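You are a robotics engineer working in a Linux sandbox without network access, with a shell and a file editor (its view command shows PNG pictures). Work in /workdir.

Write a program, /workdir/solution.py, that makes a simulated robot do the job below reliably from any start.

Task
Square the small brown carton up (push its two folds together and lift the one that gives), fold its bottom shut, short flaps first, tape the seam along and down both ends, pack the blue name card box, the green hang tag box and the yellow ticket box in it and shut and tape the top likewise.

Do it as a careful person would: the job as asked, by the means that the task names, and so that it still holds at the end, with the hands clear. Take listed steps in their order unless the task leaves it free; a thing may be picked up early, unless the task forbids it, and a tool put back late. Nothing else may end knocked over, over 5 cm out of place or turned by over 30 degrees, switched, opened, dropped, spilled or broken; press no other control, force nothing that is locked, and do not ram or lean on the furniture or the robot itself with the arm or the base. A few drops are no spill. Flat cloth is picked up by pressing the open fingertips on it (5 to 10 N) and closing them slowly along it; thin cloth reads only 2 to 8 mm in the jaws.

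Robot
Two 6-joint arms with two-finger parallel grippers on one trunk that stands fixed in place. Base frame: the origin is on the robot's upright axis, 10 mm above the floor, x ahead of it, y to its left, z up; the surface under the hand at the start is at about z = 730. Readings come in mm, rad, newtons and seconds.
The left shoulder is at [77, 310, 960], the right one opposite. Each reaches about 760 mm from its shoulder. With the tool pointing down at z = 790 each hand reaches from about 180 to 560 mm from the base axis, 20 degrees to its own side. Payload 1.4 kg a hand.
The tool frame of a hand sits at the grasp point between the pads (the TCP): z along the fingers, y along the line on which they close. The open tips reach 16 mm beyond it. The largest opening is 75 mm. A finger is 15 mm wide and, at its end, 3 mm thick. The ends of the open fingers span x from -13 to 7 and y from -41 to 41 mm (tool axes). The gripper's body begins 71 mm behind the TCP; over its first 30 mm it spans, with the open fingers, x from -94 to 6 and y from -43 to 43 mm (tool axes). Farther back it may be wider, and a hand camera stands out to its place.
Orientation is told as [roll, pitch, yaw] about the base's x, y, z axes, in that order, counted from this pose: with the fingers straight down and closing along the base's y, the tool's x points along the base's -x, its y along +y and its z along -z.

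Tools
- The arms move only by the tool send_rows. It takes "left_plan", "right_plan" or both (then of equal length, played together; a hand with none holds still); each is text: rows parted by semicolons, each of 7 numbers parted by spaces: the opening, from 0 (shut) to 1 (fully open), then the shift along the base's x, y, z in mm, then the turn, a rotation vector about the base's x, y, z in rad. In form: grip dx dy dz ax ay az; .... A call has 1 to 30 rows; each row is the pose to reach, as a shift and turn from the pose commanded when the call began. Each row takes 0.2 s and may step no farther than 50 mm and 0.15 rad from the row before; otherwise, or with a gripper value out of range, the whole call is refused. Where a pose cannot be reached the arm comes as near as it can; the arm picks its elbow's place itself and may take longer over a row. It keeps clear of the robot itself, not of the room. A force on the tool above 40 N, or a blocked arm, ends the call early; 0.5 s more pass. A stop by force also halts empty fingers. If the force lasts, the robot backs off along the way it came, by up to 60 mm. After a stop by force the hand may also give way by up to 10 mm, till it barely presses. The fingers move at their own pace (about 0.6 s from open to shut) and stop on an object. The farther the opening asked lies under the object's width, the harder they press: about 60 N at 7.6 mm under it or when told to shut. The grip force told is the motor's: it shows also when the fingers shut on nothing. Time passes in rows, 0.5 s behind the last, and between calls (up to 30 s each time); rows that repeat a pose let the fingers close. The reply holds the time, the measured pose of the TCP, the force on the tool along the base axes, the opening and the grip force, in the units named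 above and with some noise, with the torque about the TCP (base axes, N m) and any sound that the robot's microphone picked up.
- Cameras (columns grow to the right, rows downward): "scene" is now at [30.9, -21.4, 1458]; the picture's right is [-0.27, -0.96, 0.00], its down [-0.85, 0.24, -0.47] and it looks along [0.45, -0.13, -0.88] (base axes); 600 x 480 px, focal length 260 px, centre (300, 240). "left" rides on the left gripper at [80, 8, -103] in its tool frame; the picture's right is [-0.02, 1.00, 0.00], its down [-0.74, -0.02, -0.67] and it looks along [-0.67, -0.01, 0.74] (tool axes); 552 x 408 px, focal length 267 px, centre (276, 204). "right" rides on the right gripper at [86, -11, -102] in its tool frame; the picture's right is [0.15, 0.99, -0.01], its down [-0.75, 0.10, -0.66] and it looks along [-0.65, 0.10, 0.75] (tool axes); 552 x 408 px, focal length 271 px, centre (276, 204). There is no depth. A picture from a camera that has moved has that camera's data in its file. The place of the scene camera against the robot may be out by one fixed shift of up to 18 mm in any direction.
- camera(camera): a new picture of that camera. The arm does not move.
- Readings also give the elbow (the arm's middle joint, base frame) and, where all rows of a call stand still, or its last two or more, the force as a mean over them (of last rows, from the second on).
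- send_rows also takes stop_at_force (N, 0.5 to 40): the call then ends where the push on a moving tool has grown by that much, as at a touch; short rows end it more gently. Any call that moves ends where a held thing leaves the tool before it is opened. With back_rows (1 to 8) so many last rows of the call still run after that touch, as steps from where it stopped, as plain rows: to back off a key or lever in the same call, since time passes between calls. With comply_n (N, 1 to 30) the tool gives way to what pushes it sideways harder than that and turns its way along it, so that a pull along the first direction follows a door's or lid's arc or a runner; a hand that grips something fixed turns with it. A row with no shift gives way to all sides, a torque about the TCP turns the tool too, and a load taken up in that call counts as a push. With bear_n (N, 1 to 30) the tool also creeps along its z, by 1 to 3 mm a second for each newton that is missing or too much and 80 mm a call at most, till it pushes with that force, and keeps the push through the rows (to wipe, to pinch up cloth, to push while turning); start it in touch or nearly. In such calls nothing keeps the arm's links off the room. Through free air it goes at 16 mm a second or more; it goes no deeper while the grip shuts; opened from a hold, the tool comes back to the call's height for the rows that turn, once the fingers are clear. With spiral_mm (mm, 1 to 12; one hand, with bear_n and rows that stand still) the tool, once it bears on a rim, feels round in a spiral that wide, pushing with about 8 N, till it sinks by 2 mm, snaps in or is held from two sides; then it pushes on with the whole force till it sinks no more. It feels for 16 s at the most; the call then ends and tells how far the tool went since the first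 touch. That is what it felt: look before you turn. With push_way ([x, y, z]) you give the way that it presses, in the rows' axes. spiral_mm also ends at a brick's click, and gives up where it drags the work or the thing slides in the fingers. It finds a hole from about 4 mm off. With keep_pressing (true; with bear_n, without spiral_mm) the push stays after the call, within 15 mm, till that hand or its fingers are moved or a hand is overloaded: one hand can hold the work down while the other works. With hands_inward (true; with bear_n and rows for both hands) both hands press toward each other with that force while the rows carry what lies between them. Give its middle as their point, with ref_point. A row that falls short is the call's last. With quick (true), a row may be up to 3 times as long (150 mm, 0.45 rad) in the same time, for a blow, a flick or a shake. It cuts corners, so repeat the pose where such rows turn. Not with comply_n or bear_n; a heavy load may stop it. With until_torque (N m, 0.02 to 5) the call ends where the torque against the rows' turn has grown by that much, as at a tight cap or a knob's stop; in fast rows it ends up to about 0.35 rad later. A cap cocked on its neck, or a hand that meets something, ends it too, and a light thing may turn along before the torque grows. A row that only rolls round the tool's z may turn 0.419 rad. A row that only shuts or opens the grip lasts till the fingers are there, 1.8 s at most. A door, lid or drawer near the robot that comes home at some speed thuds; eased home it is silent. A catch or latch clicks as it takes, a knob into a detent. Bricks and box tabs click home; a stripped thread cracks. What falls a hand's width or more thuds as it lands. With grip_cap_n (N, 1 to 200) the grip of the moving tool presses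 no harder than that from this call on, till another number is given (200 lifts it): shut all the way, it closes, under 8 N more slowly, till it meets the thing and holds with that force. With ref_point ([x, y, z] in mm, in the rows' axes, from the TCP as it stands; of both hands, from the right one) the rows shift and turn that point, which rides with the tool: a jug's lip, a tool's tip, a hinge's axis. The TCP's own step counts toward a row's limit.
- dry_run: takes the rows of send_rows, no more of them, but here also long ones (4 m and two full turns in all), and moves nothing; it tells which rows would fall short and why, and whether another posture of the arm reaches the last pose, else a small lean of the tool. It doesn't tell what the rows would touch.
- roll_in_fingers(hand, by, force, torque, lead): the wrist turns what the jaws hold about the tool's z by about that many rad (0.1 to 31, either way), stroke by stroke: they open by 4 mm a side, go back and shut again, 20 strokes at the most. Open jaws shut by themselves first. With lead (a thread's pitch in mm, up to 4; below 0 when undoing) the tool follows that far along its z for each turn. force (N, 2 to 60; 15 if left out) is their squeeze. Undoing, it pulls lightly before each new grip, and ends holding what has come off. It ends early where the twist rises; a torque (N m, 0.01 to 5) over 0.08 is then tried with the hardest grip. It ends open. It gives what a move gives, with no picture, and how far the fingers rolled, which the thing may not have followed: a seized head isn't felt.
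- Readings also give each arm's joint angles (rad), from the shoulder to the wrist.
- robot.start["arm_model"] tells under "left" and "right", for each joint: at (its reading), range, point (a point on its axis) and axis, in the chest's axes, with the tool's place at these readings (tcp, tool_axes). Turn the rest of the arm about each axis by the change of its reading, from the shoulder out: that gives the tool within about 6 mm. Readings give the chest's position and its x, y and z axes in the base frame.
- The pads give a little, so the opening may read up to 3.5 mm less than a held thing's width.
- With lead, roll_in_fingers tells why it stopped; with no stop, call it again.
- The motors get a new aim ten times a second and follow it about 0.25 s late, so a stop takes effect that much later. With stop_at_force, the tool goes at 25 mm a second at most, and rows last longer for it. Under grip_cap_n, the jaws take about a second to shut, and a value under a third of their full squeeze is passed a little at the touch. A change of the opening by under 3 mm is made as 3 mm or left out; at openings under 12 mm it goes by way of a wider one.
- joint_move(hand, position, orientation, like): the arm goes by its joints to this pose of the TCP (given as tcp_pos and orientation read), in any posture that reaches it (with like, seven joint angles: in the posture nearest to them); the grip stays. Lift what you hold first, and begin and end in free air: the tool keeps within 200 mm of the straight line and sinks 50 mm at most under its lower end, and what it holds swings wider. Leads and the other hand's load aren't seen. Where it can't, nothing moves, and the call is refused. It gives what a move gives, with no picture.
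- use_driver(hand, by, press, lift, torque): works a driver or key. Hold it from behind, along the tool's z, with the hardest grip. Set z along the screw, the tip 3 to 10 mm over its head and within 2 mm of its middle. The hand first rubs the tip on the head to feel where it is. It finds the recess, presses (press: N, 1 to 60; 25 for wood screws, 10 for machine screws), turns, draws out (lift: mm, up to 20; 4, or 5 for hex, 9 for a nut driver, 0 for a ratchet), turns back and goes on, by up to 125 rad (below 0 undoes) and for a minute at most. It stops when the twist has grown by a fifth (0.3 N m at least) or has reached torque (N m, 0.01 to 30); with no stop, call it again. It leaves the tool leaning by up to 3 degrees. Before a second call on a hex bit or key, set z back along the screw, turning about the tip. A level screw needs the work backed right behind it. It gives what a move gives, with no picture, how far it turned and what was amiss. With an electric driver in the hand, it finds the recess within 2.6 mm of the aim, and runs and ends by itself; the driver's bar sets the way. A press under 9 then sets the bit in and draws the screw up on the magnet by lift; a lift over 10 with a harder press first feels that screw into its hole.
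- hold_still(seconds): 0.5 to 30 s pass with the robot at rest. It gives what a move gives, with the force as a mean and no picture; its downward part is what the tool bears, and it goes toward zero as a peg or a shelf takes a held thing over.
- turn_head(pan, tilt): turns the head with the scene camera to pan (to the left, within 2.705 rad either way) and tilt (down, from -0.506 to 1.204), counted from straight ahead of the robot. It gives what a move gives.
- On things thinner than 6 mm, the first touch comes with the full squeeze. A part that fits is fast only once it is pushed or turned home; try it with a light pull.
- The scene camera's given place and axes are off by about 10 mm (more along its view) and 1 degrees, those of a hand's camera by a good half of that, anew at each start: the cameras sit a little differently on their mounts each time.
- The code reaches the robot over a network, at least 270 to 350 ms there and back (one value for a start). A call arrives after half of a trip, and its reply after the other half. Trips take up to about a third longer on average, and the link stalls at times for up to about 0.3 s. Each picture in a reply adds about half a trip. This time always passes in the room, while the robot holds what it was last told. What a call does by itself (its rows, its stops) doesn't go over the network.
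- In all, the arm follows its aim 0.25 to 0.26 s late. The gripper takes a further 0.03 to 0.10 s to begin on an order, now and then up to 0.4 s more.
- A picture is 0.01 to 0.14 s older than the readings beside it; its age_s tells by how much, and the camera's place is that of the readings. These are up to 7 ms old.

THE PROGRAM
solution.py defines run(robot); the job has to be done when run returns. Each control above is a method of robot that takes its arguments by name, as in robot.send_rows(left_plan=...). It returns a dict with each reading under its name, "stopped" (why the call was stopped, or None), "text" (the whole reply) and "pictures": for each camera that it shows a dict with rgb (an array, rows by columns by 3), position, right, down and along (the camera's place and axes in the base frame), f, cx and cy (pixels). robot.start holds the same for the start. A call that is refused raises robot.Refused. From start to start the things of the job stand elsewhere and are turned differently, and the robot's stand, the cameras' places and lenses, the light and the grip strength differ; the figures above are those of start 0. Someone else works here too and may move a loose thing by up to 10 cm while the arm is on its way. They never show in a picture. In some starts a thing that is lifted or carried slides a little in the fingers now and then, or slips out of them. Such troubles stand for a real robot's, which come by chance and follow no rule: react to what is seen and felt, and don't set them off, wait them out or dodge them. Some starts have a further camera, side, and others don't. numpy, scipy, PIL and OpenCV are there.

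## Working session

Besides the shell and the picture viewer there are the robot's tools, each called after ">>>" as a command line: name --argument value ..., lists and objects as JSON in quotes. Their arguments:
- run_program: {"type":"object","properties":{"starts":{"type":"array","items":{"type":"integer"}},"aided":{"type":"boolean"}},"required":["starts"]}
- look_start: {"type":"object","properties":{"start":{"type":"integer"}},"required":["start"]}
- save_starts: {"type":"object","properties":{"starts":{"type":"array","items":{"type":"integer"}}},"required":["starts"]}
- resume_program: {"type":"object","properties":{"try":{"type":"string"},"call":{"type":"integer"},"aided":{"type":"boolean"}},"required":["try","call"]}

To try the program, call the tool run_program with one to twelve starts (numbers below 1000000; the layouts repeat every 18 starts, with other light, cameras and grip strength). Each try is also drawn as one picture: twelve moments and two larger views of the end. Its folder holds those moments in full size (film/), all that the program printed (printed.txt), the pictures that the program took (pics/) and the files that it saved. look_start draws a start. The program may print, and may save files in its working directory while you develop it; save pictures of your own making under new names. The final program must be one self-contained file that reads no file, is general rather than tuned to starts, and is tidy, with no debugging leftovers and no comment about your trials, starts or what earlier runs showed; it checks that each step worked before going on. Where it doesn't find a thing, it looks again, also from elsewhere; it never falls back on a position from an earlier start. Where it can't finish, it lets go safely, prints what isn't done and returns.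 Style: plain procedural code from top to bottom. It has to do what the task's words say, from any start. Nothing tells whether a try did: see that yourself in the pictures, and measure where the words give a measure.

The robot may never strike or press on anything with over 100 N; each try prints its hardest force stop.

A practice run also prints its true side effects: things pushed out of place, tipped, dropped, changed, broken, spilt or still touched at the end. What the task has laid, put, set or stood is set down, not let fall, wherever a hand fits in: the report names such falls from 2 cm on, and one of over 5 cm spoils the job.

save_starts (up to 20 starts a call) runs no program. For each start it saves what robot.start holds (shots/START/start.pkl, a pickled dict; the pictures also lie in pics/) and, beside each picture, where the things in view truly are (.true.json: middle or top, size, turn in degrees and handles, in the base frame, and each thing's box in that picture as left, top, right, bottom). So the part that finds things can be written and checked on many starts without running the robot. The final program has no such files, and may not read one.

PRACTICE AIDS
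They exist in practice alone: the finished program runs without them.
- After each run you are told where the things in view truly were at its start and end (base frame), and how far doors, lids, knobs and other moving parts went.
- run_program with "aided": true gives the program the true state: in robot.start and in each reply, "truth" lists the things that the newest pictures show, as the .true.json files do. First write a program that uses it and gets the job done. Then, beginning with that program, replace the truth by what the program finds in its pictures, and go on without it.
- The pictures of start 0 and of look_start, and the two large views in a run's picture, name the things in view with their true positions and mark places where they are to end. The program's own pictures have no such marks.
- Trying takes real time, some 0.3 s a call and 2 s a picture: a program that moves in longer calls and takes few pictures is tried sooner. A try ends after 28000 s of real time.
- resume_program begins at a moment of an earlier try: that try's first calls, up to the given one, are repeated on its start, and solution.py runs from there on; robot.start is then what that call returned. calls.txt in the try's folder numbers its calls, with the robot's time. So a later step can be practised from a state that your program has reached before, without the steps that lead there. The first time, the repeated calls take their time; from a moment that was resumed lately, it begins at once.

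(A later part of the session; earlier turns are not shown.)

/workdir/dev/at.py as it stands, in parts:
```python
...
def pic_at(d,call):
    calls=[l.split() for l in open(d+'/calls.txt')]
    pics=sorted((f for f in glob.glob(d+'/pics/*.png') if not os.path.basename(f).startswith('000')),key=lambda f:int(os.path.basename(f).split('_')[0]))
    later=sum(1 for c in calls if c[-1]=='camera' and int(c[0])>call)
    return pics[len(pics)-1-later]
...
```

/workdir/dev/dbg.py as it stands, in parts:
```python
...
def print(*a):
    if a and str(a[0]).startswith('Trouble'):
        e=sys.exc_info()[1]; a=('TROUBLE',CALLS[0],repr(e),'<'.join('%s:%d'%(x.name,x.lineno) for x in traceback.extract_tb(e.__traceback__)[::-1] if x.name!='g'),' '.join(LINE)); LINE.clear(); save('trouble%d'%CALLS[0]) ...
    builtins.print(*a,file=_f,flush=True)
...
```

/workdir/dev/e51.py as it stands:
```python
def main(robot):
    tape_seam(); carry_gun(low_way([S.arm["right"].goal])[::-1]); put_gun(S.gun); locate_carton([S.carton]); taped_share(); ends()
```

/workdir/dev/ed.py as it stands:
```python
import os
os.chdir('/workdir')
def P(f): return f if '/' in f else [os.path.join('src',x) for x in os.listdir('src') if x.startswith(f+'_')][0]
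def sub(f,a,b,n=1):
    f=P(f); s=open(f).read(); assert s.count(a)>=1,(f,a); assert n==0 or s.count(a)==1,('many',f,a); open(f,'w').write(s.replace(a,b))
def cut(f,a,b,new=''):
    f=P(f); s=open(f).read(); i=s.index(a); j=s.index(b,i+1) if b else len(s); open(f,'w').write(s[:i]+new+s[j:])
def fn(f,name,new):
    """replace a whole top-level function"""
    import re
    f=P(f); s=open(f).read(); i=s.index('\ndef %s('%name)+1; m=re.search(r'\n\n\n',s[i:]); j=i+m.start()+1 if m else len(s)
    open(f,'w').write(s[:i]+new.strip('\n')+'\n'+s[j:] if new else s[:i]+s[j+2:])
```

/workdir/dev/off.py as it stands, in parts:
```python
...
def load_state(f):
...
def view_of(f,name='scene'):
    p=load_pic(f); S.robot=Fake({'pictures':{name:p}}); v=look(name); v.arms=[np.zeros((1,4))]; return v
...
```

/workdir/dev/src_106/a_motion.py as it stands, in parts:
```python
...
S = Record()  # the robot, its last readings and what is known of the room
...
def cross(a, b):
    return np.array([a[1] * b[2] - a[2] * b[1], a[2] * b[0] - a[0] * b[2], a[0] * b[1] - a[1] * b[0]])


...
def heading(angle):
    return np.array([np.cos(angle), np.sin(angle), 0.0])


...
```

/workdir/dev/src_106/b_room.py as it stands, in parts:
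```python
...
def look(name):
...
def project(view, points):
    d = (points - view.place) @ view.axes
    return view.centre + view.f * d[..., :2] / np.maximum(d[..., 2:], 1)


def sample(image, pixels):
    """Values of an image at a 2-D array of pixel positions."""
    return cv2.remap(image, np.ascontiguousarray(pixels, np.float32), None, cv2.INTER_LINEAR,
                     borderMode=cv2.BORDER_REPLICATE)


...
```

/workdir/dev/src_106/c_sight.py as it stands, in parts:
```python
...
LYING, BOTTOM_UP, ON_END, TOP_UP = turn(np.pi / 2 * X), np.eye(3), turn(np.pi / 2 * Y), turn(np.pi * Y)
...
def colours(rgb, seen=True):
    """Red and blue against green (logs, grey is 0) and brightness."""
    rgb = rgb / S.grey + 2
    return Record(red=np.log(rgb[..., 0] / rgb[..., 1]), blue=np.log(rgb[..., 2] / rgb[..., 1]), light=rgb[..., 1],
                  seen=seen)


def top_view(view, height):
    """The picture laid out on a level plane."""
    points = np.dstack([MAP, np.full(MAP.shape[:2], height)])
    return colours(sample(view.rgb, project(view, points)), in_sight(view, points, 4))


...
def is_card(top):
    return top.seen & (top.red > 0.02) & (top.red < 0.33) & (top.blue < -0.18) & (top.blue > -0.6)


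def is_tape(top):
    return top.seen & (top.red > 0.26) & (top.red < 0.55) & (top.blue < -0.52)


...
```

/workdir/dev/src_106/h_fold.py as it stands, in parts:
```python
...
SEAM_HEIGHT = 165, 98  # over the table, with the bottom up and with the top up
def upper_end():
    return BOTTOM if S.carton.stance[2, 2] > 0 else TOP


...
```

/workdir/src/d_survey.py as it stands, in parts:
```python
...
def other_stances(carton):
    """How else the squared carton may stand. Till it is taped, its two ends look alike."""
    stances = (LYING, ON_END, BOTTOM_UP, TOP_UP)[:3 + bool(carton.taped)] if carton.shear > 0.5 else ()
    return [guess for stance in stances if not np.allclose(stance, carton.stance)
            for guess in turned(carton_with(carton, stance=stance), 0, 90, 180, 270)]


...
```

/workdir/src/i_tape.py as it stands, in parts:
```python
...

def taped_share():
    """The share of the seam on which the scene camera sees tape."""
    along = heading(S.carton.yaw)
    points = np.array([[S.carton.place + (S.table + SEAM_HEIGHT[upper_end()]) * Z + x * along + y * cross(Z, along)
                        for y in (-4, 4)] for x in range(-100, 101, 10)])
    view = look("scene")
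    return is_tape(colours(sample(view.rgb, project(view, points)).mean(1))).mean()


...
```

View /workdir/dev/m1.png

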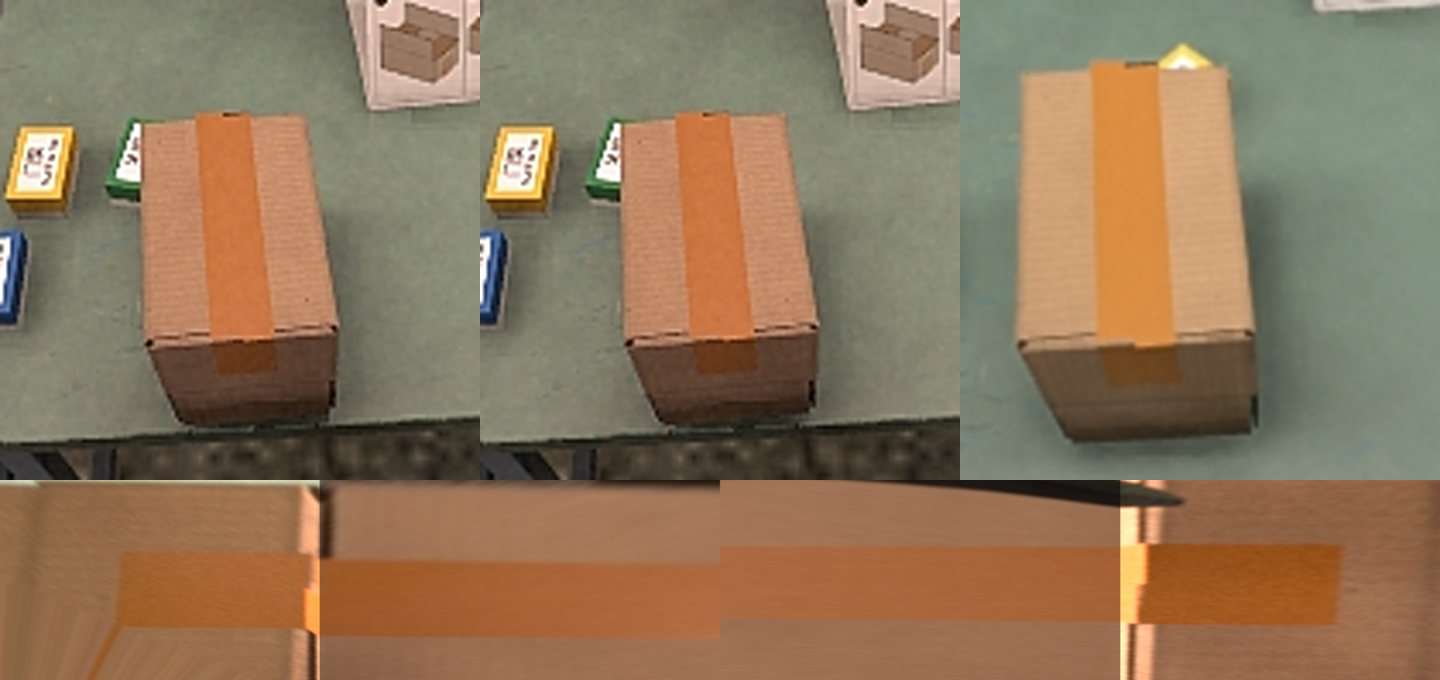

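```bash
cd /workdir && grep -n "is_tape\|is_card" src/*.py; sed -n '/^def colours/,/^def top_view/p;/^def tape_mismatch/,/^def [a-z_]*(/p;/^def drawn_to_card/,/^def [a-z_]*(/p' src/c_sight.py
cat > dev/s46.py <<'P'
exec(open('/workdir/dev/off.py').read())
sys.path.insert(0,'/workdir/dev'); from at import pic_at
import os
for d in sorted(glob.glob('/workdir/runs/09[59]_*')+glob.glob('/workdir/runs/10[017]_*')):
    f=d+'/state_08.pkl' if not d.endswith('135') else d+'/state_trouble589.pkl'
    if not os.path.exists(f): continue
    load_state(f); L=open(d+'/out.txt').read().split('\n'); k=[i for i,l in enumerate(L) if l.startswith('TAPED')]
    if not k: continue
    call=int([l for l in L[:k[0]] if l.startswith('SEE')][-1].split()[1]); v=view_of(pic_at(d,call+1)); u=heading(S.carton.yaw)
    def col(ys): return colours(sample(v.rgb,project(v,np.array([[S.carton.place+(S.table+SEAM_HEIGHT[0])*Z+x*u+y*cross(Z,u) for y in ys] for x in range(-100,101,10)]))).mean(1))
    t,c=col((-4,4)),col((-46,46)); top=top_view(v,S.table); m=(S.inland>60)&top.seen
    print(d[-12:],'tape %.2f %.2f card %.2f %.2f diff %.2f table %.2f %.2f'%(np.median(t.red),np.median(t.blue),np.median(c.red),np.median(c.blue),(t.red-t.blue-c.red+c.blue).min(),np.median(top.red[m]),np.median(top.blue[m])),S.grey)
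P
python3 dev/s46.py
```

```text
src/c_sight.py:222:def is_card(top):
src/c_sight.py:226:def is_tape(top):
src/c_sight.py:266:    score, middle, yaw = best_place([(is_card(top) - 1.0 * is_table(top), patch(-180, 180, -116, 116), 220)],
src/c_sight.py:295:    card = (2.0 * (is_card(picture) | is_tape(picture)) - 1).astype(np.float32)
src/c_sight.py:318:    seen = is_tape(colours(cv2.GaussianBlur(view.rgb, (0, 0), 0.8)))
src/c_sight.py:400:                              for part in (is_table(top), is_card(top) & (S.inland > 0))], 0)
src/h_fold.py:114:    card = is_card(picture) & (silhouette(view, panels(carton)) > 0)
src/i_tape.py:406:    return is_tape(colours(sample(view.rgb, project(view, points)).mean(1))).mean()
def colours(rgb, seen=True):
    """Red and blue against green (logs, grey is 0) and brightness."""
    rgb = rgb / S.grey + 2
    return Record(red=np.log(rgb[..., 0] / rgb[..., 1]), blue=np.log(rgb[..., 2] / rgb[..., 1]), light=rgb[..., 1],
                  seen=seen)


def top_view(view, height):
def drawn_to_card(view, carton, spread):
    """The carton changed so that its silhouette covers most brown card and least else, and how well it does."""
    picture = colours(cv2.GaussianBlur(view.rgb, (0, 0), 0.8))
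    card = (2.0 * (is_card(picture) | is_tape(picture)) - 1).astype(np.float32)
    for reach in (70, 15):
        shape = silhouette(view, panels(carton))
        x, y, w, h = cv2.boundingRect(shape.astype(np.uint8))
        window = np.pad(card, reach, constant_values=-1)[y:y + h + 2 * reach, x:x + w + 2 * reach]
        best = cv2.minMaxLoc(cv2.matchTemplate(window, shape[y:y + h, x:x + w], cv2.TM_CCORR))[3]
        middle = np.mean([solid.middle for solid in panels(carton)], 0)
        slope = project(view, middle + [X, Y]) - project(view, middle)
        carton = carton_with(carton, place=carton.place + np.r_[np.linalg.solve(slope.T, np.array(best) - reach), 0])
    values, score = carton_values(carton), np.vdot(silhouette(view, panels(carton)), card)
    for size in (2, 1, 1, 1, 0.5, 0.5, 0.5, 0.25, 0.25, 0.25):
        for step in np.diag(size * spread)[spread > 0]:
            for trial in (values + step, values - step):
                covered = np.vdot(silhouette(view, panels(carton_from(carton, trial))), card)
                if covered > score:
                    values, score = trial, covered
    return carton_from(carton, values), score


def tape_mismatch(view, carton):
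def tape_mismatch(view, carton):
    """At how many of the carton's pixels there is tape where none should be, or none where it should."""
    strips = [strip for end in carton.taped for strip in tape_strips(carton, end)
              if strip.R[:, 1] @ (view.place - strip.middle) < 0]
    seen = is_tape(colours(cv2.GaussianBlur(view.rgb, (0, 0), 0.8)))
    return np.vdot(silhouette(view, panels(carton)), np.abs(silhouette(view, strips) - seen))


def shading_fit(view, carton):
/095_start54 tape 0.42 -0.67 card 0.20 -0.29 diff 0.55 table -0.16 -0.18 [0.99 1.   0.98]
/095_start55 tape 0.42 -0.71 card 0.21 -0.29 diff 0.55 table -0.18 -0.23 [0.92 1.   1.02]
/095_start60 tape 0.38 -0.69 card 0.19 -0.28 diff 0.55 table -0.11 -0.15 [1.01 1.   1.  ]
/095_start65 tape 0.33 -0.99 card 0.15 -0.39 diff 0.67 table -0.17 -0.10 [1.03 1.   0.96]
/095_start66 tape 0.38 -0.77 card 0.18 -0.34 diff 0.59 table -0.20 -0.22 [0.99 1.   0.94]
/095_start68 tape 0.29 -0.61 card 0.14 -0.25 diff 0.44 table -0.17 -0.13 [0.96 1.   0.92]
/095_start69 tape 0.44 -0.95 card 0.20 -0.38 diff 0.71 table -0.20 -0.16 [1.03 1.   1.02]
/095_start70 tape 0.33 -0.74 card 0.16 -0.29 diff 0.56 table -0.15 -0.13 [0.96 1.   0.95]
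/095_start71 tape 0.37 -0.67 card 0.18 -0.29 diff 0.52 table -0.15 -0.22 [1.09 1.   1.  ]
/099_start73 tape 0.38 -0.63 card 0.19 -0.29 diff 0.44 table -0.11 -0.14 [1.05 1.   1.  ]
/099_start74 tape 0.37 -0.68 card 0.18 -0.29 diff 0.52 table -0.15 -0.16 [1.12 1.   1.02]
/099_start75 tape 0.34 -0.69 card 0.17 -0.28 diff 0.52 table -0.12 -0.13 [0.94 1.   0.99]
/099_start76 tape 0.41 -1.03 card 0.18 -0.40 diff 0.78 table -0.16 -0.18 [1.05 1.   0.87]
/099_start81 tape 0.33 -0.71 card 0.16 -0.29 diff 0.53 table -0.13 -0.13 [1.09 1.   1.03]
/099_start82 tape 0.43 -1.01 card 0.20 -0.38 diff 0.77 table -0.18 -0.16 [1.02 1.   0.94]
/099_start83 tape 0.46 -0.84 card 0.22 -0.35 diff 0.68 table -0.17 -0.14 [0.99 1.   0.93]
/099_start85 tape 0.34 -0.74 card 0.17 -0.30 diff 0.57 table -0.17 -0.16 [0.96 1.   1.  ]
/099_start87 tape 0.45 -0.65 card 0.22 -0.28 diff 0.55 table -0.13 -0.15 [0.88 1.   1.02]
/099_start88 tape 0.41 -0.77 card 0.21 -0.31 diff 0.59 table -0.17 -0.10 [1.07 1.   1.09]
100_start101 tape 0.41 -0.68 card 0.18 -0.29 diff 0.54 table -0.19 -0.21 [1.08 1.   0.92]
100_start102 tape 0.34 -0.75 card 0.16 -0.32 diff 0.59 table -0.13 -0.14 [1.06 1.   0.99]
100_start103 tape 0.33 -0.79 card 0.15 -0.32 diff 0.62 table -0.14 -0.17 [1.09 1.   0.96]
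100_start104 tape 0.35 -0.81 card 0.17 -0.33 diff 0.57 table -0.18 -0.18 [0.99 1.   1.13]
100_start105 tape 0.35 -0.99 card 0.17 -0.37 diff 0.71 table -0.17 -0.21 [1.05 1.   0.97]
100_start106 tape 0.33 -0.69 card 0.15 -0.29 diff 0.51 table -0.14 -0.10 [1.1  1.   0.99]
/100_start90 tape 0.38 -0.63 card 0.18 -0.26 diff 0.53 table -0.16 -0.18 [0.93 1.   1.02]
/100_start95 tape 0.47 -0.83 card 0.23 -0.33 diff 0.68 table -0.17 -0.25 [1.03 1.   1.07]
/100_start96 tape 0.37 -0.95 card 0.18 -0.37 diff 0.73 table -0.12 -0.11 [1.02 1.   1.18]
/100_start97 tape 0.34 -0.64 card 0.17 -0.28 diff 0.45 table -0.15 -0.17 [0.98 1.   0.95]
/100_start99 tape 0.38 -0.69 card 0.17 -0.29 diff 0.54 table -0.18 -0.14 [1.1  1.   0.92]
101_start108 tape 0.40 -0.88 card 0.19 -0.34 diff 0.68 table -0.15 -0.21 [1.07 1.   0.9 ]
101_start109 tape 0.27 -0.72 card 0.12 -0.30 diff 0.53 table -0.15 -0.13 [1.12 1.   1.07]
101_start110 tape 0.33 -0.68 card 0.17 -0.29 diff 0.47 table -0.18 -0.23 [0.84 1.   1.07]
101_start111 tape 0.36 -0.64 card 0.17 -0.26 diff 0.50 table -0.14 -0.10 [1.12 1.   1.05]
101_start112 tape 0.33 -0.57 card 0.14 -0.24 diff 0.47 table -0.17 -0.09 [1.1 1.  0.9]
101_start113 tape 0.37 -0.75 card 0.18 -0.31 diff 0.58 table -0.17 -0.25 [1.12 1.   1.04]
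101_start114 tape 0.47 -0.69 card 0.22 -0.30 diff 0.57 table -0.20 -0.16 [1.08 1.   0.93]
101_start118 tape 0.48 -0.78 card 0.23 -0.33 diff 0.61 table -0.15 -0.13 [1.05 1.   0.95]
101_start121 tape 0.44 -1.00 card 0.20 -0.40 diff 0.78 table -0.16 -0.17 [1.07 1.   1.02]
101_start122 tape 0.35 -0.55 card 0.18 -0.24 diff 0.40 table -0.13 -0.15 [1.14 1.   1.08]
101_start125 tape 0.37 -0.75 card 0.18 -0.33 diff 0.56 table -0.18 -0.16 [1.06 1.   1.1 ]
107_start129 tape 0.45 -0.78 card 0.21 -0.32 diff 0.59 table -0.17 -0.13 [1.09 1.   0.95]
107_start131 tape 0.42 -0.73 card 0.20 -0.31 diff 0.56 table -0.17 -0.21 [0.96 1.   0.96]
107_start133 tape 0.47 -0.73 card 0.22 -0.31 diff 0.56 table -0.14 -0.17 [1.1  1.   0.94]
107_start134 tape 0.33 -0.72 card 0.16 -0.28 diff 0.46 table -0.12 -0.18 [1.07 1.   1.03]
107_start135 tape 0.37 -0.51 card 0.17 -0.23 diff 0.44 table -0.17 -0.12 [1.18 1.   0.95]
107_start136 tape 0.44 -0.87 card 0.21 -0.35 diff 0.67 table -0.18 -0.22 [1.13 1.   1.04]
107_start137 tape 0.44 -1.11 card 0.21 -0.42 diff 0.81 table -0.18 -0.13 [0.97 1.   0.98]
107_start139 tape 0.35 -0.99 card 0.15 -0.40 diff 0.76 table -0.16 -0.10 [1.04 1.   1.06]
107_start141 tape 0.38 -0.76 card 0.19 -0.31 diff 0.59 table -0.16 -0.15 [1.05 1.   1.01]
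107_start142 tape 0.37 -0.77 card 0.18 -0.31 diff 0.54 table -0.17 -0.12 [1.02 1.   0.95]
```

```bash
cd /workdir && python3 - <<'P'
exec(open('/workdir/dev/ed.py').read())
sub('c','(top.red < 0.33) & (top.blue < -0.18) & (top.blue > -0.6)','(top.red < 0.33) & (top.blue < 0.3 * top.red - 0.19) & (top.blue > -0.6)')
sub('c','(top.red > 0.26) & (top.red < 0.55) & (top.blue < -0.52)','(top.red > 0.23) & (top.red < 0.57) & (top.blue < 0.6 * top.red - 0.68)')
fn('i','taped_share','''def taped_share():
    """The share of the seam on which the scene camera sees tape, which is of a deeper colour than the card beside it."""
    along, view = heading(S.carton.yaw), look("scene")
    points = np.array([[S.carton.place + (S.table + SEAM_HEIGHT[upper_end()]) * Z + x * along + y * cross(Z, along)
                        for y in (-46, -6, 6, 46)] for x in range(-100, 101, 10)])
    seen = colours(sample(cv2.GaussianBlur(view.rgb, (0, 0), 0.8), project(view, points)))
    return np.mean((seen.red - seen.blue) @ [-0.5, 0.5, 0.5, -0.5] > 0.2)
''')
P
cat dev/s41.py | head -30; cat src/g_turn.py; cut -c1-200 runs/107_start135/out.txt | sed -n '/no tape is seen/,$p' | head -30
```

```text
import pickle,numpy as np
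D=pickle.load(open('/tmp/st1.pkl','rb'))+pickle.load(open('/tmp/st2.pkl','rb')); print(len(D))
for name,key in (('old',lambda s,f,c,m:(2+s)*(c-2*m)),('new',lambda s,f,c,m:(2+s+f)*(c-2*m)),('new2',lambda s,f,c,m:(2+s+2*f)*(c-2*m))):
    r=[]
    for n,call,t,R in D:
        b={k:max(key(*x) for x in R[k]) for k in R}; o=max((k for k in b if k!=t and t+k!='BT'),key=b.get); r.append((b[t]/b[o],n,t+'>'+o))
    print(name,['%.2f %s %s'%x for x in sorted(r)[:9]],np.median([x[0] for x in r]))
for t in 'BET':
    T=np.array([max(R[t],key=lambda x:key(*x)) for n,c,k,R in D if k==t]); W=np.array([max(R[o],key=lambda x:key(*x)) for n,c,k,R in D if k==t for o in R if o!=t and t+o!='BT'])
    print(t,len(T),'right share/shade/sum',*[np.percentile(x,[0,10,50]).round(2) for x in (T[:,0],T[:,1],T[:,0]+T[:,1])],'wrong',*[np.percentile(x,[50,90,100]).round(2) for x in (W[:,0],W[:,1],W[:,0]+W[:,1])])
for n,c,t,R in D:
    if n in('110','68','109','116'): print(n,c,t,{k:np.round(max(R[k],key=lambda x:key(*x)),2).tolist() for k in R})

# ---------------------------------------------------------------- standing the carton up and turning it over

FLAP_GRIP, CRADLING_FORCE, OFF_MIDDLE = 25, 7, 50


def facing(direction):
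    """The number of the carton's wall that faces this way."""
    return int(np.argmin([wall.R[:, 1] @ direction for wall in panels(S.carton)[::3]]))


def with_flaps(carton, end, ks, angle):
    flaps = carton.flaps.copy()
    flaps[end, ks] = angle * DEG
    return carton_with(carton, flaps=flaps)


def stands_at(spot, within=1.0):
    return (np.linalg.norm(S.carton.place - spot.place) < 22 * within
            and abs(wrap(S.carton.yaw - spot.yaw, np.pi)) < 7 * DEG * within)


def pinch(flap, inward, slant):
    """A hand holding a flap by its faces, the fingers slanting along it."""
    out, inward = flap.R[:, 2], inward * flap.R[:, 0]
    return aim(flap.middle + 14 * out - 15 * inward + 4 * Z,
               tool_axes(np.sin(slant * DEG) * inward - np.cos(slant * DEG) * out, -inward), point=NONE)


def holds_flap(hand):
    return S.now[hand + "_width"] > 1.5


def ways_to_carry(spot, stance, tips):
    """Each way to stand the carton at the spot by one flap: the hand, the carton's stages and the hand's goals."""
    carton, end = S.carton, BOTTOM if stance[2, 2] > 0 else TOP
    tipping = turn_vector(stance @ carton.stance.T)
    least = wrap(spot.yaw - carton.yaw - np.pi / 4, np.pi) + np.pi / 4
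    hands = HANDS[::-1] if np.allclose(carton.stance, LYING) else HANDS
    far_first = sorted((0, 2), key=lambda k: panels(carton)[3 * k].R[:, 1] @ [1, 0.5, 0])
    for swing, hand, k in product((least, least - np.pi), hands, [facing(Z)] if tips else far_first):
        stages = [with_flaps(carton_with(carton, place=carton.place + part * (spot.place - carton.place),
                                         yaw=carton.yaw + part * swing, stance=turn(part * tipping) @ carton.stance),
                             end, k, np.interp(part, [0, 0.4, 1], [-24, 0, 6]) if tips else carton.flaps[end, k] / DEG)
                  for part in np.linspace(0, 1, 9)]
        flaps = [panels(stage)[3 * k + 1 + end] for stage in stages]
        inward = np.sign(flaps[0].R[:, 0] @ [0.5, -SIDE[hand], 0])
        for way, slant in product((inward, -inward), (35, 25, 15, 45)):
            path = [pinch(flap, way, slant) for flap in flaps]
            before = changed(path[0], (48 if slant < 40 else 60) * flaps[0].R[:, 2] - 14 * tips * Z, opening=50 + 25 * tips)
            yield hand, stages, [before, *path]


def carry_carton(spot, stance):
    """Takes the carton by a flap and stands it at the spot with that flap up."""
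    carton, solids = S.carton, obstacles("carton")
    tips = not np.allclose(carton.stance, stance)
    hand, stages, (before, *path) = max(ways_to_carry(spot, stance, tips),
                                        key=lambda way: min(12, ease(way[0], way[2], solids)))
    travel(**{hand: before})
    check_carton()
    settle(hand, within=3)
    move(10, **{hand: changed(path[0], -14 * tips * Z, opening=before.opening)})
    move(options=dict(grip_cap_n=FLAP_GRIP),
         **{hand: [changed(path[0], -down * tips * Z) for down in (12, 9, 6, 3, 0, 0, 0)]})
    carried = (holds_flap(hand)
               and move(20 if tips else 12, **{hand: [changed(goal, (25 if tips else 6) * Z) for goal in path[1:]]})
               and move(8, **{hand: changed(path[-1], -4 * Z)}))
    loose = open_fingers(hand, 40 if carried else OPEN)
    move(15, **{hand: changed(loose, -60 * loose.R[:, 2] if carried else loose.R @ before.R.T @ (before.place - path[0].place))})
    guesses = [carton_with(carton, place=stage.place, yaw=stage.yaw, stance=landed)
               for stage in (stages[-1:] if carried else stages[::-4]) for landed in (stance, carton.stance)[:1 + tips]]
    keep_carton(guesses[0])
    locate_carton([*guesses, carton], shear=0.15 if np.allclose(carton.stance, LYING) else 0.04)


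def cradling(hand, spot, first, part, up=0, gap=0, force=0):
    """A fingertip on a long wall of the carton at this spot, when that has been tipped by a part of a right angle."""
    ahead, tipped = heading((1 - part) * wrap(spot.yaw, np.pi)), part * np.pi / 2
    wrist = (first + np.interp(part, [0.35, 1], [0, 55])) * DEG
    inward, toe = SIDE[hand] * cross(ahead, Z), np.cos(wrist) * ahead - np.sin(wrist) * Z
    height = (LENGTH / 2 + BOARD + OFF_MIDDLE) * np.sin(tipped) + 110 * np.cos(tipped) + up
    return aim(spot.place - OFF_MIDDLE * (1 - part) * ahead + (S.table + height) * Z - (WIDTH / 2 + BOARD + gap) * inward,
               tool_axes(inward + 0.3 * toe, toe), push=force * (inward + 0.05 * Z))


def tipping_margin(spot, first):
    return min(reach_margin(hand, [cradling(hand, spot, first, part, gap=30) for part in (0, 1)]) for hand in HANDS)


def tip_on_end():
    """Two fingertips lift the near half of the carton by its long walls, so that it swings onto its far end."""
    carton, end = S.carton, carton_with(S.carton, yaw=0.0, stance=ON_END)
    first = max(range(30, 71, 5), key=partial(tipping_margin, carton))

    def go(step, *stages):
        move(step, **{hand: [cradling(hand, carton, first, *stage) for stage in stages] for hand in HANDS})

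    travel(**{hand: cradling(hand, carton, first, 0, 20, 30) for hand in HANDS})
    check_carton()
    go(10, (0, 0, 14))
    settle(*HANDS, within=3)
    go(4, (0, 0, 0), (0, 0, 0, CRADLING_FORCE))
    go(8, *((part, np.interp(part, [0.2, 0.6], [0, 14]), 0, CRADLING_FORCE) for part in np.linspace(0.1, 1, 10)))
    go(5, (1, -6, 0, CRADLING_FORCE), (1, -6, 0), (1, 0, 30))
    keep_carton(end)
    locate_carton([end, carton, carton_with(end, stance=TOP_UP)], shear=0.03)


def bring_carton(spot, stance, within=1.0):
    """Gets the carton, however it stands now, to stand at the spot with the wanted end up."""
    for attempt in range(8):
        if np.allclose(S.carton.stance, stance) and stands_at(spot, within + attempt / 8):
            return
        if S.carton.stance[2, 2] * stance[2, 2] > -0.5:
            carry_carton(spot, stance)
        elif np.allclose(stance, BOTTOM_UP):
            break
        elif stands_at(S.taping[BOTTOM], 2):
            tip_on_end()
        else:
            raise Failed("the carton stands where it cannot be turned over")
    raise Failed("the carton does not come to stand as it should")
TROUBLE 589 Failed('no tape is seen on the seam') shut_and_tape:2414<carry_out:2557 
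SEE 595 TOP_UP [440 1] yaw -2 sh 92 0.67  | C[434 -71 852] y-2 t90
CARRY_CARTON 596
SEE 604 TOP_UP [452 -45] yaw 1 sh 93 0.69  | C[448 -118 852] y0 t90
CARRY_CARTON 604
SEE 612 TOP_UP [463 -84] yaw 2 sh 92 0.64  | C[462 -160 852] y2 t90 sh=88
CARRY_CARTON 612
SEE 620 TOP_UP [476 -121] yaw 5 sh 91 0.65  | C[480 -197 852] y6 t90 sh=88
CARRY_CARTON 620
SEE 628 TOP_UP [495 -157] yaw 10 sh 90 0.69  | C[503 -233 852] y9 t90 sh=88
CARRY_CARTON 628
SEE 637 TOP_UP [502 -203] yaw 14 sh 91 0.73  | C[516 -278 852] y14 t90 ft=2 sh=88
CARRY_CARTON 637
SEE 645 TOP_UP [497 -239] yaw 16 sh 90 0.63  | C[514 -314 852] y15 t90 sh=88
CARRY_CARTON 645
SEE 653 TOP_UP [495 -274] yaw 17 sh 90 0.68  | C[514 -349 852] y17 t90 sh=88
CARRY_CARTON 653
SEE 661 TOP_UP [495 -274] yaw 17 sh 90 0.69  | C[514 -349 852] y17 t90 sh=88
TROUBLE 661 Failed('the carton does not come to stand as it should') bring_carton:1801<shut_and_tape:2406<carry_out:2557 
SEE 667 BOTTOM_UP [498 -276] yaw 17 sh 88 0.62  | C[514 -349 852] y17 t90 sh=88
CARRY_CARTON 668
RELAX 671 left travel<carry_carton
RELAX 673 left travel<carry_carton
RELAX 675 left travel<carry_carton
RELAX 677 left travel<carry_carton
TROUBLE 677 Failed('the left arm is held up on its way') travel:465<carry_carton:1738<bring_carton:1794<shut_and_tape:2406<carry_out:2557 
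FAILED 678 Failed('taping the bottom') steps:2652<main:2743<run:2662
## 681 crash  C[513 -352 852] y17 t90 sh=88
```

```bash
cd /workdir && python3 - <<'P'
exec(open('/workdir/dev/ed.py').read())
sub('d','''    """How else the squared carton may stand. Till it is taped, its two ends look alike."""
    stances = (LYING, ON_END, BOTTOM_UP, TOP_UP)[:3 + bool(carton.taped)] if carton.shear > 0.5 else ()''','''    """How else the squared carton may stand. It gets top up only by being tipped over after taping."""
    tipped = bool(carton.taped) and carton.stance[2, 2] < 0.5
    stances = (LYING, ON_END, BOTTOM_UP, TOP_UP)[:3 + tipped] if carton.shear > 0.5 else ()''')
P
sed -n 75,170p src/f_square.py; for s in 129 136; do cut -c1-150 runs/107_start$s/out.txt | sed -n '/STEP 3/,/STEP 4/p' | head -42; done
```

```text
                              for place, yaw in way])
            drags = [NONE] + [3 * unit(step + 1e-6) for step in np.diff(spots, axis=0)]
            paths[hand] = easiest(hand, ([aim(spot, leaning(SIDE[hand] * heading(S.work.yaw), 20, pitch), push=drag - 5 * Z)
                                          for spot, drag in zip(spots, drags)] for pitch in (0, 15, -15, 30, 45)), "carton")
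        travel(**{hand: changed(path[0], 50 * Z, push=NONE) for hand, path in paths.items()})
        check_carton()
        move(10, **{hand: [changed(path[0], push=NONE), path[0]] for hand, path in paths.items()})
        move(7, **{hand: path[1:] for hand, path in paths.items()})
        move(12, **{hand: [changed(path[-1], up * Z, push=NONE) for up in (0, 50)] for hand, path in paths.items()})
    raise Failed("the flat carton does not slide to the work place")


def fold_gives(carton, hinge, angle):
    """Tells whether the carton has opened as its fold was lifted by this angle, or has only tilted up as a whole."""
    view, u = look("scene"), heading(carton.yaw)
    opened = carton_with(carton, shear=angle, place=hinge - (LENGTH - WIDTH * np.cos(angle)) / 2 * u)
    tilted = carton_with(opened, shear=FLAT, stance=turn(-angle * WIDTH / (LENGTH + WIDTH) * Y) @ LYING)
    return refit_carton([view], opened, leeway(0.03))[1] > refit_carton([view], tilted)[1]


def raise_fold(carton, height, most):
    """The left fingertips stop the left fold; the right ones push the other toward it, lift it and take it over."""
    u, start = heading(carton.yaw), carton.shear / DEG
    hinge = carton.place + (LENGTH - WIDTH * np.cos(carton.shear)) / 2 * u + S.table * Z
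    lower_finger = TIP + [0, -12, 0]

    def fold(angle):
        return hinge + (WIDTH + 1) * (np.cos(angle * DEG) * u + np.sin(angle * DEG) * Z) + (height - 5) * Z

    def pusher(angle, pitch):
        return aim(fold(angle), leaning(-u, np.interp(angle, [0, 45, 90, 130], [38, 48, 42, 36]), pitch), 24,
                   point=lower_finger)

    pitch = max((0, 8, 16, 24), key=lambda p: min(0.15, reach_margin("right", [pusher(a, p) for a in (0, 45, 90, 135)])))
    stop = easiest("left", ([aim(hinge - (LENGTH + 14) * u, leaning(u, 38, p))] for p in (0, 8, 16, 24)), "carton")[0]
    ready = changed(pusher(start, pitch), 16 * u)
    travel(left=changed(stop, 40 * Z - 10 * u), right=changed(ready, 35 * Z + 10 * u))
    check_carton()
    move(8, left=changed(stop, 8 * Z), right=changed(ready, 4 * Z))
    settle(*HANDS, within=2)
    move(4, left=[changed(stop, -2 * Z), changed(stop, -2 * Z, push=-8 * Z)])
    stop = changed(stop, place=where("left"))
    if start < 5:
        down = changed(ready, -(height + 2) * Z)
        move(4, right=[down, changed(down, push=-3 * Z)])
        hinge[2] = where("right", lower_finger)[2]
        ready = changed(pusher(start, pitch), 16 * u)
    move(4, right=ready)
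    settle("right", within=1.2)
    hinge += u * ((stop.place - hinge) @ u + LENGTH + 4)
    move(3, right=changed(pusher(start, pitch), -8 * u))

    def squeeze(angle, force, down=0):
        line = unit(fold(angle) - stop.place)
        return changed(stop, push=force * line * [1, 1, 0] - 8 * Z), changed(pusher(angle, pitch), push=-force * line - down * Z)

    def go(*stages):
        left, right = zip(*(squeeze(*stage) for stage in stages))
        return move(5, left=list(left), right=list(right))

    def arc(*angles):
        return go(*((angle, min(most, np.interp(angle, [6, 12, 25, 40, 55, 70, 85], [25, 21, 15, 10, 7, 5, 4])),
                     np.interp(angle, [60, 85], [0, 5])) for angle in angles))

    def on_both_folds(angle):
        return np.linalg.norm(fold(angle) - stop.place) - np.linalg.norm(where("right", lower_finger) - where("left")) < 24

    begun = start >= 5 or (go((2, 8), (4.5, 16), (6, most - 2), (7.5, most)) and on_both_folds(7.5) and arc(10, 15, 19)
                           and on_both_folds(19) and fold_gives(carton, hinge, 19 * DEG))
    if begun and arc(*(angle for angle in (19, 25, 40, 55, 70, 85) if angle > min(start, 80))):
        move(10, left=[stop, changed(stop, 15 * Z - 20 * u), changed(stop, 120 * Z - 120 * u)])
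        move(7, right=[squeeze(a, 1, 6)[1] for a in range(95, 136, 10)])
        move(7, right=[squeeze(a, 0, down)[1] for a, down in ((115, 3), (100, 1), (88, 0))]
             + [changed(pusher(88, pitch), 40 * u + 30 * Z)])
    else:
        wide = aim(where("right", lower_finger), S.arm["right"].goal.R, 64, point=TIP - 32 * Y)
        clear = ready.place + 25 * u + 8 * Z
        move(8, left=[stop, stop], right=[wide, changed(wide, place=clear)])
        back_off(*HANDS)
    return hinge - LENGTH / 2 * u


def square_up():
    for height, most in ((6.5, 25), (8.5, 22), (5, 25), (7.5, 20), (10, 26), (6, 23)):
        carton = S.carton
        front = raise_fold(carton, height, most) * [1, 1, 0]
        guesses = [carton_with(carton, shear=shear, place=front + WIDTH / 2 * np.cos(shear) * heading(carton.yaw))
                   for shear in np.array([88, 2, 20, 40, 60, 110]) * DEG]
        keep_carton(guesses[0])
        shear = locate_carton(guesses, shear=0.2).shear / DEG
        if 74 < shear < 110:
            return
        if shear < 10:
            slide_flat_carton()
    raise Failed("the carton does not stay square")
STEP 3 squaring the carton up call 145 t 403.2 cpu 48
RAISE_FOLD 145
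SEE 164 LYING [431 -114] yaw -98 sh 2 0.80  | sh=2
SEE 165 LYING [431 -114] yaw -98 sh 2 0.79  | sh=2
SEE 174 LYING [416 -118] yaw -97 sh 2 0.71  | sh=2
RAISE_FOLD 174
SEE 192 LYING [406 -165] yaw -93 sh 2 0.72  | sh=2
SEE 193 LYING [406 -165] yaw -93 sh 2 0.74  | sh=2
SEE 202 LYING [415 -123] yaw -96 sh 2 0.74  | sh=2
RAISE_FOLD 202
SEE 220 LYING [418 -111] yaw -97 sh 2 0.66  | sh=2
SEE 221 LYING [418 -110] yaw -97 sh 2 0.71  | sh=2
RAISE_FOLD 221
GIVES 238 False 0.28 0.67 span 345.8 z [2 48] sh=2
SEE 243 LYING [421 -96] yaw -98 sh 5 0.51  | 
SEE 244 LYING [420 -95] yaw -98 sh 5 0.68  | 
SEE 253 LYING [415 -115] yaw -97 sh 5 0.63  | sh=2
RAISE_FOLD 253
SEE 274 LYING [407 -167] yaw -91 sh 2 0.75  | sh=2
SEE 275 LYING [407 -167] yaw -91 sh 2 0.78  | sh=2
SEE 284 LYING [414 -123] yaw -95 sh 2 0.77  | sh=2
RAISE_FOLD 284
GIVES 301 False 0.33 0.57 span 346.6 z [2 48] sh=2
SEE 306 LYING [417 -107] yaw -96 sh 2 0.71  | 
SEE 307 LYING [417 -107] yaw -96 sh 2 0.71  | 
TROUBLE 307 Failed('the carton does not stay square') square_up:1678<carry_out:2557 
SEE 313 LYING [417 -107] yaw -96 sh 2 0.66  | sh=2
RAISE_FOLD 314
SEE 335 LYING [415 -104] yaw -96 sh 2 0.70  | sh=2
SEE 336 LYING [415 -103] yaw -96 sh 2 0.73  | sh=2
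RAISE_FOLD 336
GIVES 352 True 0.59 0.34 span 340.0 z [2 59] sh=23
SEE 360 LYING [424 -55] yaw -95 sh 80 0.60  | 
STEP 4 standing it bottom up call 360 t 935.8 cpu 77
STEP 3 squaring the carton up call 115 t 334.9 cpu 43
RAISE_FOLD 115
SEE 133 LYING [430 -45] yaw 267 sh 2 0.60  | 
SEE 134 LYING [428 -45] yaw 266 sh 2 0.68  | 
RAISE_FOLD 134
GIVES 151 True 0.60 0.32 span 340.5 z [-2 59] sh=23
SEE 159 LYING [422 46] yaw 266 sh 25 0.62  | 
RAISE_FOLD 159
   easiest raise_fold<square_up left 8
NOTE 171 arc<raise_fold ['stopped in row 10 (right hand): the held thing left the tool; '] [6 50 99 28 -40 7] [22 35 92 32 37 33]
SEE 176 LYING [422 59] yaw 267 sh 28 0.58  | sh=32
RAISE_FOLD 176
   easiest raise_fold<square_up left 1
SEE 197 LYING [433 134] yaw 267 sh 135 0.37  | sh=25
RAISE_FOLD 197
  check 200 square_up 0.20
SEE 215 LYING [422 116] yaw 267 sh 4 0.74  | sh=4
SEE 216 LYING [422 116] yaw 267 sh 4 0.69  | sh=4
SEE 225 LYING [420 -58] yaw 270 sh 4 0.73  | 
RAISE_FOLD 225
NOTE 240 raise_fold<square_up ['stopped in row 13 (left hand): the force on the tool passed its limit at 40 N ; '] [-8 49 100 20 -37 -10] [-4 50 92 42
SEE 245 LYING [425 -48] yaw 269 sh 11 0.66  | 
TROUBLE 245 Failed('the carton does not stay square') square_up:1678<carry_out:2557 
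SEE 251 LYING [425 -48] yaw 269 sh 11 0.69  | 
RAISE_FOLD 252
NOTE 265 raise_fold<square_up ['stopped in row 14 (right hand): the held thing left the tool; '] [2 43 93 41 -36 4]
NOTE 267 raise_fold<square_up ['stopped in row 5 (right hand): the held thing left the tool; '] [26 43 81 38 29 32]
SEE 270 LYING [427 157] yaw 269 sh 6 0.57  | sh=8
SEE 271 LYING [427 157] yaw 269 sh 6 0.61  | sh=8
SEE 281 LYING [417 -56] yaw 270 sh 6 0.62  | 
RAISE_FOLD 281
SEE 298 LYING [426 -6] yaw 271 sh 80 0.60  | 
STEP 4 standing it bottom up call 298 t 860.7 cpu 73
```

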